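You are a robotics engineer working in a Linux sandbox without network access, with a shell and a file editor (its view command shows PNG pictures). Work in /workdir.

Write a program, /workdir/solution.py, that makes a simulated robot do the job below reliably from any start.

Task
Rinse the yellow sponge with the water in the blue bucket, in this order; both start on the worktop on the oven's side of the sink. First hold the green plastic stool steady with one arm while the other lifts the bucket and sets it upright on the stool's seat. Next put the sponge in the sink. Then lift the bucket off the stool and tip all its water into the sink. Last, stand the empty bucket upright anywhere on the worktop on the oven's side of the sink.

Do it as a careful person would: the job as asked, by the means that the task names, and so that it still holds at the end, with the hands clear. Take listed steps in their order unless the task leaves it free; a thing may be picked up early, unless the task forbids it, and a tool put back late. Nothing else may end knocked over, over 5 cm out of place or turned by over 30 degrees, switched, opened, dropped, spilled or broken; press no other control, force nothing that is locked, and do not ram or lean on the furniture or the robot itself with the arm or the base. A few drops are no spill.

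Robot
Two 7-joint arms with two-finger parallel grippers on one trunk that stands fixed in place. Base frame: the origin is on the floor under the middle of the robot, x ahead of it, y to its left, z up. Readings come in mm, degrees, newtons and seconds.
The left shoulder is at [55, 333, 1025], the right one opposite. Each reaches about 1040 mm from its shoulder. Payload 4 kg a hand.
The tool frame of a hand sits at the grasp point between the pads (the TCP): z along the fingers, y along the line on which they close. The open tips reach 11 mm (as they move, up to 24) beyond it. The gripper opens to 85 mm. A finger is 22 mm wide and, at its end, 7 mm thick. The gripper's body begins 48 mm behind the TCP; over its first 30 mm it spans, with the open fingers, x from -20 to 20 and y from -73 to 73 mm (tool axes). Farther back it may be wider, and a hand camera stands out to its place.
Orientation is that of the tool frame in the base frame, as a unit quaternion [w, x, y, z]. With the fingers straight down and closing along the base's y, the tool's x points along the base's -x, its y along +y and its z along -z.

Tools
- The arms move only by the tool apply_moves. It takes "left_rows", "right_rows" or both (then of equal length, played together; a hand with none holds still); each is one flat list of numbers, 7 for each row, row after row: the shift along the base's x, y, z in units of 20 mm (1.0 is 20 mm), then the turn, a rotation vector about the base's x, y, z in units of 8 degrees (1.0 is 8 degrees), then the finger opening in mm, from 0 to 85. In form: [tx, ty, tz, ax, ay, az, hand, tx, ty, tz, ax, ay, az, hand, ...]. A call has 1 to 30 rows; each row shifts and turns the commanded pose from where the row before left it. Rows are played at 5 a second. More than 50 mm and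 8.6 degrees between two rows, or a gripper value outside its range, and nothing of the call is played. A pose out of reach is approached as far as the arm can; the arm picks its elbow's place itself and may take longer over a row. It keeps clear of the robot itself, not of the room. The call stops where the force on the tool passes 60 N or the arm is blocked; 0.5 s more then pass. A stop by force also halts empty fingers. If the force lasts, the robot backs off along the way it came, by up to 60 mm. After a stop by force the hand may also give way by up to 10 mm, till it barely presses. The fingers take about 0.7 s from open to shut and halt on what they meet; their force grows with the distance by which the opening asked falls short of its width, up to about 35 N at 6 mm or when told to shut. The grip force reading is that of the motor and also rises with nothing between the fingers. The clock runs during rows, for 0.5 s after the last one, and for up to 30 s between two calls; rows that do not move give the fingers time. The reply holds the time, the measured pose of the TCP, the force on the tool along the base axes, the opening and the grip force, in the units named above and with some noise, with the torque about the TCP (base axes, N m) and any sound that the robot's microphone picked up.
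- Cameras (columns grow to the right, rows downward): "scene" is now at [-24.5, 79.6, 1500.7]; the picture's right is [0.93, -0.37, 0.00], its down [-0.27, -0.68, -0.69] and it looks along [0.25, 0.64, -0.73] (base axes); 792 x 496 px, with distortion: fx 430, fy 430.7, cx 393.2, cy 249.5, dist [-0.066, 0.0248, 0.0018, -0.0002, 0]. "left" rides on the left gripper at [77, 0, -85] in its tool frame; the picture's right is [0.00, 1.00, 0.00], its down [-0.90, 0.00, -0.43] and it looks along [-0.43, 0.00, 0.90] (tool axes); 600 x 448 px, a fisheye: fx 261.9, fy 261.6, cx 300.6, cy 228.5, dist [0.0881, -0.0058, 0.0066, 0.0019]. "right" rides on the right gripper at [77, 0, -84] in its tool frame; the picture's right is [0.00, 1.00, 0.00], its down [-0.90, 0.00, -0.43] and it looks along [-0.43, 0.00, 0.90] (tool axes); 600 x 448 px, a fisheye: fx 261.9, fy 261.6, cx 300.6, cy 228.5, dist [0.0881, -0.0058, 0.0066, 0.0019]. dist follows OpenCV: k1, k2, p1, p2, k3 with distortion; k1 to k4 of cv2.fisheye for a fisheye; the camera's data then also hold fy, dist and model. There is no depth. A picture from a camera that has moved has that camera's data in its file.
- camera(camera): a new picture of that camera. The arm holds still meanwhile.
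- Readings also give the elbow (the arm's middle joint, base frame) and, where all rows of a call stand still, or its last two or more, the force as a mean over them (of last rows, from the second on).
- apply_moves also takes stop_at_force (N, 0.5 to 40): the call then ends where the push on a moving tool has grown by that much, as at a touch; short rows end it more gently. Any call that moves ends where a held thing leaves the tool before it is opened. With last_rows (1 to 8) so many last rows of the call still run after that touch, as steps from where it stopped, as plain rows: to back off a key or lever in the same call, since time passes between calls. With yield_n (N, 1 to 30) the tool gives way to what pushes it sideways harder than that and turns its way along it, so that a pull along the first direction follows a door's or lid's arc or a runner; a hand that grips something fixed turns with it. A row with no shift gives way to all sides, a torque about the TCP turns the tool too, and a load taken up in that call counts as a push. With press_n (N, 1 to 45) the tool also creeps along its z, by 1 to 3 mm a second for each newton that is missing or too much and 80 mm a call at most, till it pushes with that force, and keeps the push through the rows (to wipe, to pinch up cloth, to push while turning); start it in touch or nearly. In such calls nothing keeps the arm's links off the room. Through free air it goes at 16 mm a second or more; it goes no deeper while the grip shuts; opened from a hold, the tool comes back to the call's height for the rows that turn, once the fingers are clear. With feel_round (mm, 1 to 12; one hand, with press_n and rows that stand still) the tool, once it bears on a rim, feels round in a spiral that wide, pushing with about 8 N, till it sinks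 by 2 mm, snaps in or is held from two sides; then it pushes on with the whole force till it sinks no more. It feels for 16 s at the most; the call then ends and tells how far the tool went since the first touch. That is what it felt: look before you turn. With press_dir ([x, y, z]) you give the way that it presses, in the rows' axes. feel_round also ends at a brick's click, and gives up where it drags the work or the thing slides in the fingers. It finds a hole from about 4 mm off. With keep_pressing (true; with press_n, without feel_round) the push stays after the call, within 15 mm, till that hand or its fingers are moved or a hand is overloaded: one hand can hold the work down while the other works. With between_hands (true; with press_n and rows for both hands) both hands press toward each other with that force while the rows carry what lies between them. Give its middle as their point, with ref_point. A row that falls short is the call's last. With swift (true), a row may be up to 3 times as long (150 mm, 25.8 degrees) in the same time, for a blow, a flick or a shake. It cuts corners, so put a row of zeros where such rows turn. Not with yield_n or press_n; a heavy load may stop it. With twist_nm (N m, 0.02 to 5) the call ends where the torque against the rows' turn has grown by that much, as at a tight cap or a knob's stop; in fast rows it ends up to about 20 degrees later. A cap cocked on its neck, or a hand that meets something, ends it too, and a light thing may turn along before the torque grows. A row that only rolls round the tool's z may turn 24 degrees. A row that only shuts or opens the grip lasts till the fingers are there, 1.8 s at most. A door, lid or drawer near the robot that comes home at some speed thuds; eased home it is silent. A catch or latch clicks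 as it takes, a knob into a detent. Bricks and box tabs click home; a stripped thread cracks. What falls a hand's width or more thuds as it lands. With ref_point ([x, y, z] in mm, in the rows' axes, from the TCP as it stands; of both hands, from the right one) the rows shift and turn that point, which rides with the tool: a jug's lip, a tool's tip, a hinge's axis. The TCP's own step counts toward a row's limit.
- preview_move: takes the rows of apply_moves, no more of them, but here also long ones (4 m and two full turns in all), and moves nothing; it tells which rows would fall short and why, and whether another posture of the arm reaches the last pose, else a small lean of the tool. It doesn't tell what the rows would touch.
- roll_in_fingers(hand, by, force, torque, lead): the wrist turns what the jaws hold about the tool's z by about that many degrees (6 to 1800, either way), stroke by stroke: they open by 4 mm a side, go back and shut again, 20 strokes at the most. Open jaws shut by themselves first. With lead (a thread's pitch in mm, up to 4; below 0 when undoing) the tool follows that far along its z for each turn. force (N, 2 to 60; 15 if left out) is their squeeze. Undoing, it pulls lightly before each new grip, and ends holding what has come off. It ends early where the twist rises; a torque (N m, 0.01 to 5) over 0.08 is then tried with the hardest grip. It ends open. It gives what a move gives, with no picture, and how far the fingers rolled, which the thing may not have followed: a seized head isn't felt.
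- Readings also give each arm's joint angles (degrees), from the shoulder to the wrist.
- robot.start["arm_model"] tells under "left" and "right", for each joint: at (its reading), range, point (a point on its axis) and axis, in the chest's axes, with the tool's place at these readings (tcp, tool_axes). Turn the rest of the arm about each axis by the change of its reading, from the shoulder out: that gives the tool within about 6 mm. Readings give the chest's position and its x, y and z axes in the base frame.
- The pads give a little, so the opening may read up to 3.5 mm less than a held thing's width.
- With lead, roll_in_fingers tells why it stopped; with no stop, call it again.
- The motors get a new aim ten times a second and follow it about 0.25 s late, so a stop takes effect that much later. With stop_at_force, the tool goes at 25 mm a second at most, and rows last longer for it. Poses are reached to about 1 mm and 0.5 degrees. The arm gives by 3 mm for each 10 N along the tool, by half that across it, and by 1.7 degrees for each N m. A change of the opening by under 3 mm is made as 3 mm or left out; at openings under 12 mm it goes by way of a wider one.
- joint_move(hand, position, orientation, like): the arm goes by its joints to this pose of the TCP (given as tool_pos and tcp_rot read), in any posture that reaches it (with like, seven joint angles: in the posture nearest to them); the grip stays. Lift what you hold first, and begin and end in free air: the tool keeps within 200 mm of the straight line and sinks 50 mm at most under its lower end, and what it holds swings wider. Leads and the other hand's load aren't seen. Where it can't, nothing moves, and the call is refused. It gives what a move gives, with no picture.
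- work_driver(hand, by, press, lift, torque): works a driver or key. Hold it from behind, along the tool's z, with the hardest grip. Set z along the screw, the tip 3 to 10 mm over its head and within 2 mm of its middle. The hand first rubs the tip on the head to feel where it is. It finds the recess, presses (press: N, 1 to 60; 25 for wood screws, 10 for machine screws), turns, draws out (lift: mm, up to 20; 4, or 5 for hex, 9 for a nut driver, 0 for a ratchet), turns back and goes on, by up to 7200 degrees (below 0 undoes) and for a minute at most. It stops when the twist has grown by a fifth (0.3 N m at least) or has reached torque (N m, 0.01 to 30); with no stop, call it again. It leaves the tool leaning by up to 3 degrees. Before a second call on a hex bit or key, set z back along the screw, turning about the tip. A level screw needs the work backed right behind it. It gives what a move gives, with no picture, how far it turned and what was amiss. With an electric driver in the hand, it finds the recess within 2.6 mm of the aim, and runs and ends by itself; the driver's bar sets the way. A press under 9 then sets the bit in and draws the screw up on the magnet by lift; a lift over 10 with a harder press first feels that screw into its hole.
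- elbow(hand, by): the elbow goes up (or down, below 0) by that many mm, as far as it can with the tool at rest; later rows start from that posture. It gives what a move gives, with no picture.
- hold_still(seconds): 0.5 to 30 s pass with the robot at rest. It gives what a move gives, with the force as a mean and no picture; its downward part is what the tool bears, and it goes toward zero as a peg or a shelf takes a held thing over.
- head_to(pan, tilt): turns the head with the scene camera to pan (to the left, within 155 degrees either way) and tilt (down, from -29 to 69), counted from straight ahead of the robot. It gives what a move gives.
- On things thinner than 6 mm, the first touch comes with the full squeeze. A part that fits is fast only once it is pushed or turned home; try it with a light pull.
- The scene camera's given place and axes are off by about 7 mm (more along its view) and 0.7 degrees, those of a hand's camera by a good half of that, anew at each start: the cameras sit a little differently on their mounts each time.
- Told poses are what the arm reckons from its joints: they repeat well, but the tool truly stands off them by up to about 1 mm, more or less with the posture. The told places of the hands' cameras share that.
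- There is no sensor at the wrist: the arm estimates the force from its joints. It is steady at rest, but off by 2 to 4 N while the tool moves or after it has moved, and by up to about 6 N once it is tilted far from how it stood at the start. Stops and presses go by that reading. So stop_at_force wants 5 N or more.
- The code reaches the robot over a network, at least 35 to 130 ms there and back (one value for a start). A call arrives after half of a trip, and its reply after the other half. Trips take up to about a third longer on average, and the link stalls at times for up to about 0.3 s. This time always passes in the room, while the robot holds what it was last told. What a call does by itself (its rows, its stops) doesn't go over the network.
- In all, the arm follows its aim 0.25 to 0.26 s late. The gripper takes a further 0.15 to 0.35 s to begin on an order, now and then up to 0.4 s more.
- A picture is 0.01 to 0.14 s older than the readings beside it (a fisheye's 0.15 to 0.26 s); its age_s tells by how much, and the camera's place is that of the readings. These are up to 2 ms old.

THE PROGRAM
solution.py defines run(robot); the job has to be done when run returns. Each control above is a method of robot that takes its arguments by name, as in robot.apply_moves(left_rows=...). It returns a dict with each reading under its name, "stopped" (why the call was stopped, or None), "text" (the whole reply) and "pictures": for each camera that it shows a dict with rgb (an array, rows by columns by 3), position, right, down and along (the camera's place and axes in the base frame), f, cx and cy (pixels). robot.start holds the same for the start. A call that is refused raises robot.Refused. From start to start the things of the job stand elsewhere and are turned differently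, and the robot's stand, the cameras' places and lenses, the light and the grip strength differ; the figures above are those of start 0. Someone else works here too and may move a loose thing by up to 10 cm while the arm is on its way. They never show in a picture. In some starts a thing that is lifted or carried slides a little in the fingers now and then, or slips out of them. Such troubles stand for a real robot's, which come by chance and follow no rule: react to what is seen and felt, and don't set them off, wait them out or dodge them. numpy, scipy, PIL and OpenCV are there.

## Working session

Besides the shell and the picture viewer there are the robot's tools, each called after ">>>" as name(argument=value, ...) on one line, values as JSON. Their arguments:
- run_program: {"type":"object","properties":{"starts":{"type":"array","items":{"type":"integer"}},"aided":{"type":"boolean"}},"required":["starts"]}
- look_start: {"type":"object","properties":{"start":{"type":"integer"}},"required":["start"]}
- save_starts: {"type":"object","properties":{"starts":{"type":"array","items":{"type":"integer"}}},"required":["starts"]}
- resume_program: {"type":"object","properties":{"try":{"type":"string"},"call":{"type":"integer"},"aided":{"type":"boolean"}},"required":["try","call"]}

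Start 0 reads:
clock: 0.0
left_tool_pos: [300.9, 451.8, 1195.2]
left_tcp_rot: [0.0, 0.001, 1.0, 0.0]
left_ft_force: [0.0, 0.0, 0.0]
left_torque: [0.0, 0.0, 0.0]
left_width: 85.3
left_grasp_force: 0.1
left_joint angles: [-59.3, -5.2, -27.6, 83.3, -2.5, 101.3, -148.6]
left_elbow: [34.0, 298.1, 1444.2]
right_tool_pos: [459.1, 15.8, 1160.6]
right_tcp_rot: [0.0, 0.0, 1.0, 0.001]
right_ft_force: [0.0, 0.0, 0.0]
right_torque: [0.0, 0.0, 0.0]
right_width: 85.3
right_grasp_force: 0.0
right_joint angles: [40.8, 32.6, 0.1, 40.5, -0.1, 106.7, 139.3]
right_elbow: [235.0, -185.9, 1379.0]
chest position: [-0.2, -0.2, 1024.9]
chest axes: [[1.0, -0.0004, 0.0], [0.0004, 1.0, 0.0], [0.0, 0.0, 1.0]]
head pan, tilt: [68.4, 46.6]
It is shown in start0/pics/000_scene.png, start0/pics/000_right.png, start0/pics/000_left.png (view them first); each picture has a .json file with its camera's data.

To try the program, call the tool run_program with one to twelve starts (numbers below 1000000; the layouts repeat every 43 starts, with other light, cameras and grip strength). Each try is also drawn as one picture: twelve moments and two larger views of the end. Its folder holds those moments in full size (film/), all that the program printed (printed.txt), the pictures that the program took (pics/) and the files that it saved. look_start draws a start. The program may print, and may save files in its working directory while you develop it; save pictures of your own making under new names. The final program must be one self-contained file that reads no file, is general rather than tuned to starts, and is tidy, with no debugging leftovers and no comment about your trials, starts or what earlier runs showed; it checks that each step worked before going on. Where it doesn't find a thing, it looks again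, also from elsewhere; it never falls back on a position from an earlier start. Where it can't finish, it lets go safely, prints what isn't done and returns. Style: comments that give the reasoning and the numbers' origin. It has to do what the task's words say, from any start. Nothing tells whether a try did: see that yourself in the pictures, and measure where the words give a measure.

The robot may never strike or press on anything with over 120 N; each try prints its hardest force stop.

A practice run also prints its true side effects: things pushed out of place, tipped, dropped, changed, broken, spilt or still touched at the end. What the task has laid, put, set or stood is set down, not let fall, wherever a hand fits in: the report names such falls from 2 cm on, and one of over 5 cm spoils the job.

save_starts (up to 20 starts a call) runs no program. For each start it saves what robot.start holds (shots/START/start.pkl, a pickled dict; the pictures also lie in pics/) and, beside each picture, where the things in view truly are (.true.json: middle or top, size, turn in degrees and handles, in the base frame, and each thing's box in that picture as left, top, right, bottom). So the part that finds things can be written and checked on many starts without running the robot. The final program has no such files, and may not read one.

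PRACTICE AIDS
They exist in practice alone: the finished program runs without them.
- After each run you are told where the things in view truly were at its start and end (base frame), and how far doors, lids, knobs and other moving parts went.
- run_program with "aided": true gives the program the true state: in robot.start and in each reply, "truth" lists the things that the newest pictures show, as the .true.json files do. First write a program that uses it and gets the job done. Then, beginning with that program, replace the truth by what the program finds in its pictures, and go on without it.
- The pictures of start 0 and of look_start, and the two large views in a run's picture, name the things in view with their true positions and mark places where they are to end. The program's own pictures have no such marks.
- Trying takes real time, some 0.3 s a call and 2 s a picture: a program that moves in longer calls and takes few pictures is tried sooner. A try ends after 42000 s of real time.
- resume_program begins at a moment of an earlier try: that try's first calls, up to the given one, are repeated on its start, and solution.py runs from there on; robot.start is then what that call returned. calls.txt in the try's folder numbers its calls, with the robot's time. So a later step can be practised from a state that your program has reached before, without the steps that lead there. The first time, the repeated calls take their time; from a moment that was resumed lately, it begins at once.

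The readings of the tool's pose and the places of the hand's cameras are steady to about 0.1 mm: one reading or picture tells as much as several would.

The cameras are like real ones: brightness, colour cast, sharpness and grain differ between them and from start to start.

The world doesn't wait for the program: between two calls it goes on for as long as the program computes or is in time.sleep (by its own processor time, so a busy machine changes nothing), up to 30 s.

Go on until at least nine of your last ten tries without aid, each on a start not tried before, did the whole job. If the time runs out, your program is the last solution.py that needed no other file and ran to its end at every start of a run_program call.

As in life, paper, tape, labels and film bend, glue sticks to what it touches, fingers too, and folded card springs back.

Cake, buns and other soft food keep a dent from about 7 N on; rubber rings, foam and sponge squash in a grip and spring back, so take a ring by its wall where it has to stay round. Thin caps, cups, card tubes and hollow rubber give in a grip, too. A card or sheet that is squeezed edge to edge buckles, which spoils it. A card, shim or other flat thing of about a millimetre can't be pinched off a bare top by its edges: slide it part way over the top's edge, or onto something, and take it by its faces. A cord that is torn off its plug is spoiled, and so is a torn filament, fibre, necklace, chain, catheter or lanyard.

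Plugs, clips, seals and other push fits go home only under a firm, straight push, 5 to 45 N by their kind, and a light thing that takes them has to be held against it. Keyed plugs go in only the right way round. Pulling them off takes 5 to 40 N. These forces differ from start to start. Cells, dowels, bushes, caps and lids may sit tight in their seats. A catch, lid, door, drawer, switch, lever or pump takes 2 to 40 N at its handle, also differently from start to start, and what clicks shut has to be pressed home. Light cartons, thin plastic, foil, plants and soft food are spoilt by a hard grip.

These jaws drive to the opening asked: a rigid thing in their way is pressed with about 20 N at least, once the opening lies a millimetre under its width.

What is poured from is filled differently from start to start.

```bash
cd /workdir; ls -laR . | head -50; cat start0/pics/*.json; nproc; free -g; python3 -V; python3 -c "import cv2, numpy, scipy; print(cv2.__version__, numpy.__version__, scipy.__version__)"; pip list 2>/dev/null
```

```text
.:
total 16
drwxr-xr-x  4 agent agent 4096 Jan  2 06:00 .
drwxr-xr-x 22 root  root  4096 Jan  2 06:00 ..
drwxr-xr-x  2 agent agent 4096 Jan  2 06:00 pics
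drwxr-xr-x  3 agent agent 4096 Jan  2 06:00 start0

./pics:
total 8
drwxr-xr-x 2 agent agent 4096 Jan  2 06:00 .
drwxr-xr-x 4 agent agent 4096 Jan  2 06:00 ..

./start0:
total 12
drwxr-xr-x 3 agent agent 4096 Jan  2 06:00 .
drwxr-xr-x 4 agent agent 4096 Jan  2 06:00 ..
drwxr-xr-x 2 agent agent 4096 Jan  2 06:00 pics

./start0/pics:
total 1248
drwxr-xr-x 2 agent agent   4096 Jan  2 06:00 .
drwxr-xr-x 3 agent agent   4096 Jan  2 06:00 ..
-rw-r--r-- 1 agent agent    270 Jan  1  1970 000_left.json
-rw-r--r-- 1 agent agent 337449 Jan  1  1970 000_left.png
-rw-r--r-- 1 agent agent    266 Jan  1  1970 000_right.json
-rw-r--r-- 1 agent agent 317489 Jan  1  1970 000_right.png
-rw-r--r-- 1 agent agent    271 Jan  1  1970 000_scene.json
-rw-r--r-- 1 agent agent 597071 Jan  1  1970 000_scene.png
{"position": [224.7, 451.0, 1279.6], "right": [0.0048, 1.0, 0.0015], "down": [0.9024, -0.0049, 0.4309], "along": [0.4309, -0.0007, -0.9024], "f": 261.9, "cx": 300.6, "cy": 228.5, "fy": 261.6, "dist": [0.0881, -0.0058, 0.0066, 0.0019], "model": "fisheye", "age_s": 0.244}{"position": [382.6, 15.1, 1244.9], "right": [0.0016, 1.0, 0.0033], "down": [0.902, -0.0029, 0.4316], "along": [0.4317, 0.0023, -0.902], "f": 261.9, "cx": 300.6, "cy": 228.5, "fy": 261.6, "dist": [0.0881, -0.0058, 0.0066, 0.0019], "model": "fisheye", "age_s": 0.189}{"position": [-24.5, 79.6, 1500.7], "right": [0.9295, -0.3689, 0.0], "down": [-0.2679, -0.675, -0.6874], "along": [0.2536, 0.639, -0.7262], "f": 430.0, "cx": 393.2, "cy": 249.5, "fy": 430.7, "dist": [-0.066, 0.0248, 0.0018, -0.0002, 0], "model": "radial", "age_s": 0.051}2
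               total        used        free      shared  buff/cache   available
Mem:               3           0           3           0           0           3
Swap:              0           0           0
Python 3.13.15
4.12.0 2.3.5 1.16.1
```

View /workdir/start0/pics/000_scene.png

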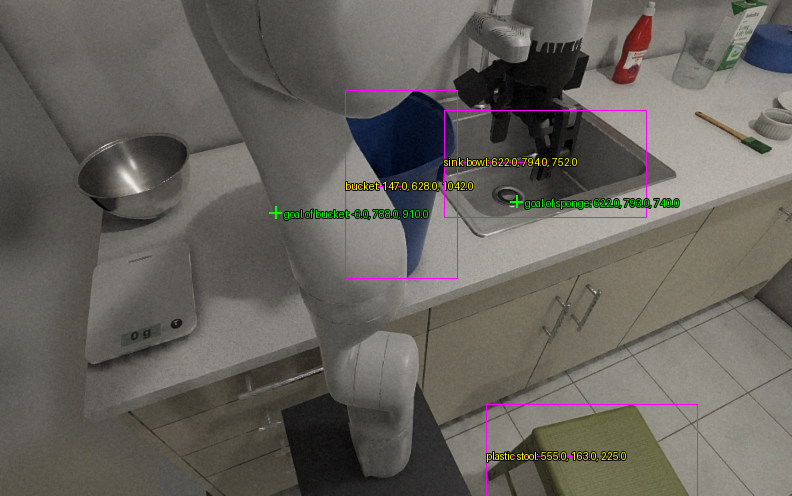

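View /workdir/start0/pics/000_left.png

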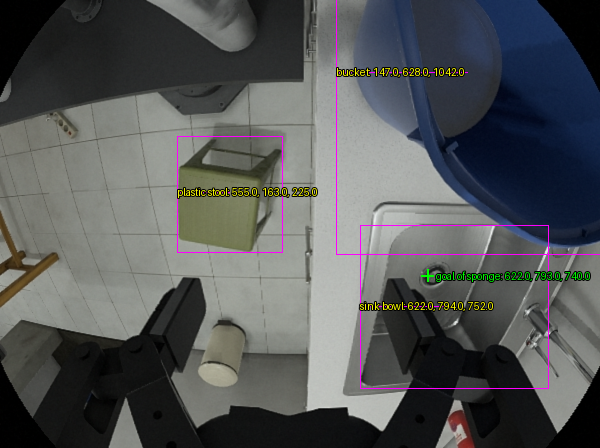

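View /workdir/start0/pics/000_right.png

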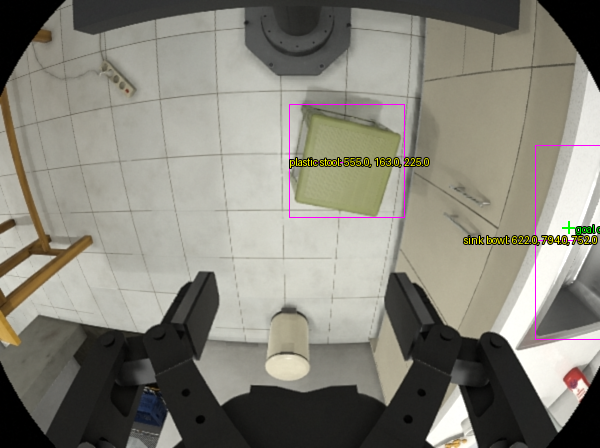

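>>> save_starts(starts=[0,1,2,3,4,5,6,7,8,9,10,11,12,13,14,15,16,17,18,19])

```text
shots/0: start.pkl, pics/000_scene.true.json, pics/000_right.true.json, pics/000_left.true.json
shots/1: start.pkl, pics/000_scene.true.json, pics/000_right.true.json, pics/000_left.true.json
shots/2: start.pkl, pics/000_scene.true.json, pics/000_right.true.json, pics/000_left.true.json
shots/3: start.pkl, pics/000_scene.true.json, pics/000_right.true.json, pics/000_left.true.json
shots/4: start.pkl, pics/000_scene.true.json, pics/000_right.true.json, pics/000_left.true.json
shots/5: start.pkl, pics/000_scene.true.json, pics/000_right.true.json, pics/000_left.true.json
shots/6: start.pkl, pics/000_scene.true.json, pics/000_right.true.json, pics/000_left.true.json
shots/7: start.pkl, pics/000_scene.true.json, pics/000_right.true.json, pics/000_left.true.json
shots/8: start.pkl, pics/000_scene.true.json, pics/000_right.true.json, pics/000_left.true.json
shots/9: start.pkl, pics/000_scene.true.json, pics/000_right.true.json, pics/000_left.true.json
shots/10: start.pkl, pics/000_scene.true.json, pics/000_right.true.json, pics/000_left.true.json
shots/11: start.pkl, pics/000_scene.true.json, pics/000_right.true.json, pics/000_left.true.json
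shots/12: start.pkl, pics/000_scene.true.json, pics/000_right.true.json, pics/000_left.true.json
shots/13: start.pkl, pics/000_scene.true.json, pics/000_right.true.json, pics/000_left.true.json
shots/14: start.pkl, pics/000_scene.true.json, pics/000_right.true.json, pics/000_left.true.json
shots/15: start.pkl, pics/000_scene.true.json, pics/000_right.true.json, pics/000_left.true.json
shots/16: start.pkl, pics/000_scene.true.json, pics/000_right.true.json, pics/000_left.true.json
shots/17: start.pkl, pics/000_scene.true.json, pics/000_right.true.json, pics/000_left.true.json
shots/18: start.pkl, pics/000_scene.true.json, pics/000_right.true.json, pics/000_left.true.json
shots/19: start.pkl, pics/000_scene.true.json, pics/000_right.true.json, pics/000_left.true.json
```

>>> look_start(start=1)

```text
clock: 0.0
left_tool_pos: [351.8, 414.2, 1187.2]
left_tcp_rot: [0.0, 0.0, 1.0, 0.0]
left_ft_force: [0.0, 0.0, 0.0]
left_torque: [0.0, 0.0, 0.0]
left_width: 85.3
left_grasp_force: 0.0
left_joint angles: [-14.7, -1.0, 1.6, 81.6, 0.0, 99.3, -163.7]
left_elbow: [52.2, 333.0, 1446.1]
right_tool_pos: [459.8, 11.4, 1159.4]
right_tcp_rot: [-0.001, 0.0, 1.0, 0.0]
right_ft_force: [0.0, 0.0, 0.0]
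right_torque: [0.0, 0.0, 0.0]
right_width: 85.3
right_grasp_force: 0.1
right_joint angles: [40.1, 32.3, -0.7, 41.5, 0.4, 106.4, 139.4]
right_elbow: [235.0, -190.2, 1380.9]
chest position: [0.1, 0.0, 1024.8]
chest axes: [[1.0, 0.0, 0.0], [0.0, 1.0, 0.0], [0.0, 0.0, 1.0]]
head pan, tilt: [36.9, 49.1]
pictures: runs/002_start1/pics/000_scene.png, runs/002_start1/pics/000_right.png, runs/002_start1/pics/000_left.png
```

>>> save_starts(starts=[20,21,22,23,24,25,26,27,28,29,30,31,32,33,34,35,36,37,38,39])

```text
shots/20: start.pkl, pics/000_scene.true.json, pics/000_right.true.json, pics/000_left.true.json
shots/21: start.pkl, pics/000_scene.true.json, pics/000_right.true.json, pics/000_left.true.json
shots/22: start.pkl, pics/000_scene.true.json, pics/000_right.true.json, pics/000_left.true.json
shots/23: start.pkl, pics/000_scene.true.json, pics/000_right.true.json, pics/000_left.true.json
shots/24: start.pkl, pics/000_scene.true.json, pics/000_right.true.json, pics/000_left.true.json
shots/25: start.pkl, pics/000_scene.true.json, pics/000_right.true.json, pics/000_left.true.json
shots/26: start.pkl, pics/000_scene.true.json, pics/000_right.true.json, pics/000_left.true.json
shots/27: start.pkl, pics/000_scene.true.json, pics/000_right.true.json, pics/000_left.true.json
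shots/28: start.pkl, pics/000_scene.true.json, pics/000_right.true.json, pics/000_left.true.json
shots/29: start.pkl, pics/000_scene.true.json, pics/000_right.true.json, pics/000_left.true.json
shots/30: start.pkl, pics/000_scene.true.json, pics/000_right.true.json, pics/000_left.true.json
shots/31: start.pkl, pics/000_scene.true.json, pics/000_right.true.json, pics/000_left.true.json
shots/32: start.pkl, pics/000_scene.true.json, pics/000_right.true.json, pics/000_left.true.json
shots/33: start.pkl, pics/000_scene.true.json, pics/000_right.true.json, pics/000_left.true.json
shots/34: start.pkl, pics/000_scene.true.json, pics/000_right.true.json, pics/000_left.true.json
shots/35: start.pkl, pics/000_scene.true.json, pics/000_right.true.json, pics/000_left.true.json
shots/36: start.pkl, pics/000_scene.true.json, pics/000_right.true.json, pics/000_left.true.json
shots/37: start.pkl, pics/000_scene.true.json, pics/000_right.true.json, pics/000_left.true.json
shots/38: start.pkl, pics/000_scene.true.json, pics/000_right.true.json, pics/000_left.true.json
shots/39: start.pkl, pics/000_scene.true.json, pics/000_right.true.json, pics/000_left.true.json
```

```bash
cd /workdir; ls -R shots/0 runs | head -40; cat shots/0/pics/*.true.json; python3 -c "
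import pickle
d=pickle.load(open('shots/0/start.pkl','rb'))
for k,v in d.items():
    if k=='pictures':
        for c,p in v.items(): print(c,{a:(b if a!='rgb' else b.shape) for a,b in p.items()})
    else: print(k,repr(v))
"
```

```text
runs:
002_start1

runs/002_start1:
pics

runs/002_start1/pics:
000_left.json
000_left.png
000_right.json
000_right.png
000_scene.json
000_scene.png

shots/0:
pics
start.pkl

shots/0/pics:
000_left.json
000_left.png
000_left.true.json
000_right.json
000_right.png
000_right.true.json
000_scene.json
000_scene.png
000_scene.true.json
{"time_s": 0.0, "things": [{"name": "plastic stool", "centre": [555.0, 163.0, 225.0], "size": [356.0, 356.0, 450.0], "yaw": -11.0, "tilt": 0, "foot_top_z": [0.0, 450.0], "box": [177, 136, 282, 252]}, {"name": "bucket", "centre": [147.0, 628.0, 1042.0], "size": [280.0, 276.0, 265.0], "yaw": -140.0, "tilt": 0, "foot_top_z": [910.0, 1175.0], "box": [336, -104, 634, 254]}, {"name": "green stool seat", "top": [555.0, 163.0, 450.0], "size": [240.0, 240.0], "yaw": -11.0}, {"name": "sink bowl inside", "top": [622.0, 793.0, 740.0], "size": [436.0, 346.0], "yaw": 0.0}, {"name": "sink bowl", "centre": [622.0, 794.0, 752.0], "size": [468.0, 381.0, 316.0], "yaw": 0.0, "tilt": 0, "foot_top_z": [594.0, 910.0], "box": [360, 225, 548, 388]}, {"name": "left baking unit worktop", "top": [-6.0, 788.0, 910.0], "size": [659.0, 596.0], "yaw": 0.0}]}{"time_s": 0.0, "things": [{"name": "plastic stool", "centre": [555.0, 163.0, 225.0], "size": [356.0, 356.0, 450.0], "yaw": -11.0, "tilt": 0, "foot_top_z": [0.0, 450.0], "box": [289, 104, 404, 217]}, {"name": "bucket", "centre": [147.0, 628.0, 1042.0], "size": [280.0, 276.0, 265.0], "yaw": -140.0, "tilt": 0, "foot_top_z": [910.0, 1175.0]}, {"name": "green stool seat", "top": [555.0, 163.0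, 450.0], "size": [240.0, 240.0], "yaw": -11.0}, {"name": "sink bowl inside", "top": [622.0, 793.0, 740.0], "size": [436.0, 346.0], "yaw": 0.0}, {"name": "sink bowl", "centre": [622.0, 794.0, 752.0], "size": [468.0, 381.0, 316.0], "yaw": 0.0, "tilt": 0, "foot_top_z": [594.0, 910.0], "box": [535, 145, 631, 339]}, {"name": "left baking unit worktop", "top": [-6.0, 788.0, 910.0], "size": [659.0, 596.0], "yaw": 0.0}]}{"time_s": 0.0, "things": [{"name": "plastic stool", "centre": [555.0, 163.0, 225.0], "size": [356.0, 356.0, 450.0], "yaw": -11.0, "tilt": 0, "foot_top_z": [0.0, 450.0], "box": [486, 404, 697, 509]}, {"name": "bucket", "centre": [147.0, 628.0, 1042.0], "size": [280.0, 276.0, 265.0], "yaw": -140.0, "tilt": 0, "foot_top_z": [910.0, 1175.0], "box": [345, 90, 457, 278]}, {"name": "green stool seat", "top": [555.0, 163.0, 450.0], "size": [240.0, 240.0], "yaw": -11.0}, {"name": "sink bowl inside", "top": [622.0, 793.0, 740.0], "size": [436.0, 346.0], "yaw": 0.0}, {"name": "sink bowl", "centre": [622.0, 794.0, 752.0], "size": [468.0, 381.0, 316.0], "yaw": 0.0, "tilt": 0, "foot_top_z": [594.0, 910.0], "box": [444, 110, 646, 217]}, {"name": "left baking unit worktop", "top": [-6.0, 788.0, 910.0], "size": [659.0, 596.0], "yaw": 0.0}]}stopped None
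text 'clock: 0.0\nleft_tool_pos: [300.9, 451.8, 1195.2]\nleft_tcp_rot: [0.0, 0.001, 1.0, 0.0]\nleft_ft_force: [0.0, 0.0, 0.0]\nleft_torque: [0.0, 0.0, 0.0]\nleft_width: 85.3\nleft_grasp_force: 0.1\nleft_joint angles: [-59.3, -5.2, -27.6, 83.3, -2.5, 101.3, -148.6]\nleft_elbow: [34.0, 298.1, 1444.2]\nright_tool_pos: [459.1, 15.8, 1160.6]\nright_tcp_rot: [0.0, 0.0, 1.0, 0.001]\nright_ft_force: [0.0, 0.0, 0.0]\nright_torque: [0.0, 0.0, 0.0]\nright_width: 85.3\nright_grasp_force: 0.0\nright_joint angles: [40.8, 32.6, 0.1, 40.5, -0.1, 106.7, 139.3]\nright_elbow: [235.0, -185.9, 1379.0]\nchest position: [-0.2, -0.2, 1024.9]\nchest axes: [[1.0, -0.0004, 0.0], [0.0004, 1.0, 0.0], [0.0, 0.0, 1.0]]\nhead pan, tilt: [68.4, 46.6]'
clock 0.0
left_tool_pos [300.9, 451.8, 1195.2]
left_tcp_rot [0.0, 0.001, 1.0, 0.0]
left_ft_force [0.0, 0.0, 0.0]
left_torque [0.0, 0.0, 0.0]
left_width 85.3
left_grasp_force 0.1
left_joint angles [-59.3, -5.2, -27.6, 83.3, -2.5, 101.3, -148.6]
left_elbow [34.0, 298.1, 1444.2]
right_tool_pos [459.1, 15.8, 1160.6]
right_tcp_rot [0.0, 0.0, 1.0, 0.001]
right_ft_force [0.0, 0.0, 0.0]
right_torque [0.0, 0.0, 0.0]
right_width 85.3
right_grasp_force 0.0
right_joint angles [40.8, 32.6, 0.1, 40.5, -0.1, 106.7, 139.3]
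right_elbow [235.0, -185.9, 1379.0]
chest position [-0.2, -0.2, 1024.9]
chest axes [[1.0, -0.0004, 0.0], [0.0004, 1.0, 0.0], [0.0, 0.0, 1.0]]
head pan, tilt [68.4, 46.6]
scene {'position': array([ -24.5,   79.6, 1500.7]), 'right': array([ 0.9295, -0.3689,  0.    ]), 'down': array([-0.2679, -0.675 , -0.6874]), 'along': array([ 0.2536,  0.639 , -0.7262]), 'f': 430.0, 'cx': 393.2, 'cy': 249.5, 'fy': 430.7, 'dist': array([-0.066 ,  0.0248,  0.0018, -0.0002,  0.    ]), 'model': 'radial', 'age_s': 0.051, 'rgb': (496, 792, 3)}
right {'position': array([ 382.6,   15.1, 1244.9]), 'right': array([0.0016, 1.    , 0.0033]), 'down': array([ 0.902 , -0.0029,  0.4316]), 'along': array([ 0.4317,  0.0023, -0.902 ]), 'f': 261.9, 'cx': 300.6, 'cy': 228.5, 'fy': 261.6, 'dist': array([ 0.0881, -0.0058,  0.0066,  0.0019]), 'model': 'fisheye', 'age_s': 0.189, 'rgb': (448, 600, 3)}
left {'position': array([ 224.7,  451. , 1279.6]), 'right': array([0.0048, 1.    , 0.0015]), 'down': array([ 0.9024, -0.0049,  0.4309]), 'along': array([ 4.309e-01, -7.000e-04, -9.024e-01]), 'f': 261.9, 'cx': 300.6, 'cy': 228.5, 'fy': 261.6, 'dist': array([ 0.0881, -0.0058,  0.0066,  0.0019]), 'model': 'fisheye', 'age_s': 0.244, 'rgb': (448, 600, 3)}
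arm_model {'left': {'at': [-59.26, -5.22, -27.62, 83.35, -2.47, 101.27, -148.62], 'range': [[-175.0, 175.0], [-126.0, 126.0], [-175.0, 175.0], [2.0, 145.0], [-175.0, 175.0], [-117.0, 117.0], [-175.0, 175.0]], 'point': [[60.0, 330.0, -128.4], [55.4, 332.7, 0.0], [40.1, 319.6, 209.5], [33.7, 297.7, 418.7], [211.8, 398.4, 459.2], [300.7, 452.1, 479.9], [300.8, 452.0, 312.4]], 'axis': [[0.0, 0.0, -1.0], [-0.8595, 0.5111, 0.0], [-0.0465, -0.0782, 0.9959], [-0.5256, 0.8497, 0.0422], [0.8383, 0.5089, 0.1954], [-0.5189, 0.8548, -0.0001], [0.0, -0.0001, -1.0]], 'slides': [False, False, False, False, False, False, False], 'tcp': [300.8, 451.9, 170.4], 'tool_axes': [[-1.0, 0.0022, 0.0], [0.0022, 1.0, -0.0001], [0.0, -0.0001, -1.0]]}, 'right': {'at': [40.78, 32.63, 0.08, 40.54, -0.11, 106.74, 139.29], 'range': [[-175.0, 175.0], [-126.0, 126.0], [-175.0, 175.0], [2.0, 145.0], [-175.0, 175.0], [-117.0, 117.0], [-175.0, 175.0]], 'point': [[60.0, -330.0, -128.4], [63.5, -334.1, 0.0], [153.6, -264.8, 177.2], [235.3, -185.9, 354.4], [382.3, -50.9, 414.7], [459.1, 15.4, 445.4], [459.0, 15.8, 277.9]], 'axis': [[0.0, 0.0, 1.0], [-0.6531, 0.7572, 0.0], [-0.4083, -0.3522, -0.8422], [-0.6523, 0.758, -0.0007], [-0.7253, -0.6245, -0.2896], [-0.6527, 0.7576, 0.001], [-0.0006, -0.0019, 1.0]], 'slides': [False, False, False, False, False, False, False], 'tcp': [459.1, 16.1, 135.9], 'tool_axes': [[-1.0, -0.0006, -0.0006], [-0.0006, 1.0, 0.0019], [0.0006, 0.0019, -1.0]]}}
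```

>>> save_starts(starts=[40,41,42,43,44,86])

```text
shots/40: start.pkl, pics/000_scene.true.json, pics/000_right.true.json, pics/000_left.true.json
shots/41: start.pkl, pics/000_scene.true.json, pics/000_right.true.json, pics/000_left.true.json
shots/42: start.pkl, pics/000_scene.true.json, pics/000_right.true.json, pics/000_left.true.json
shots/43: start.pkl, pics/000_scene.true.json, pics/000_right.true.json, pics/000_left.true.json
shots/44: start.pkl, pics/000_scene.true.json, pics/000_right.true.json, pics/000_left.true.json
shots/86: start.pkl, pics/000_scene.true.json, pics/000_right.true.json, pics/000_left.true.json
```

```bash
cd /workdir; cat > tab.py <<'E'
import pickle, json, glob
for s in list(range(45))+[86]:
    try: d=pickle.load(open(f'shots/{s}/start.pkl','rb'))
    except Exception: continue
    T={}
    for f in glob.glob(f'shots/{s}/pics/*.true.json'):
        for t in json.load(open(f))['things']: T[t['name']]=t
    print(s,'L',[round(x) for x in d['left_tool_pos']],'R',[round(x) for x in d['right_tool_pos']],d['head pan, tilt'],d['chest position'])
    for n,t in T.items():
        if n in ('green stool seat','sink bowl'): continue
        print('    ',n,t.get('centre',t.get('top')),t['size'],t['yaw'],{k:v for k,v in t.items() if k not in('name','centre','top','size','yaw','box','tilt','foot_top_z')})
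E
python3 tab.py
```

```text
0 L [301, 452, 1195] R [459, 16, 1161] [68.4, 46.6] [-0.2, -0.2, 1024.9]
     plastic stool [555.0, 163.0, 225.0] [356.0, 356.0, 450.0] -11.0 {}
     bucket [147.0, 628.0, 1042.0] [280.0, 276.0, 265.0] -140.0 {}
     sink bowl inside [622.0, 793.0, 740.0] [436.0, 346.0] 0.0 {}
     left baking unit worktop [-6.0, 788.0, 910.0] [659.0, 596.0] 0.0 {}
1 L [352, 414, 1187] R [460, 11, 1159] [36.9, 49.1] [0.1, 0.0, 1024.8]
     plastic stool [14.0, 598.0, 225.0] [356.0, 356.0, 450.0] -168.0 {}
     bucket [458.0, 624.0, 1042.0] [280.0, 276.0, 265.0] 99.0 {}Traceback (most recent call last):
  File "/workdir/tab.py", line 11, in <module>
    print('    ',n,t.get('centre',t.get('top')),t['size'],t['yaw'],{k:v for k,v in t.items() if k not in('name','centre','top','size','yaw','box','tilt','foot_top_z')})
                                                ~^^^^^^^^
KeyError: 'size'
```

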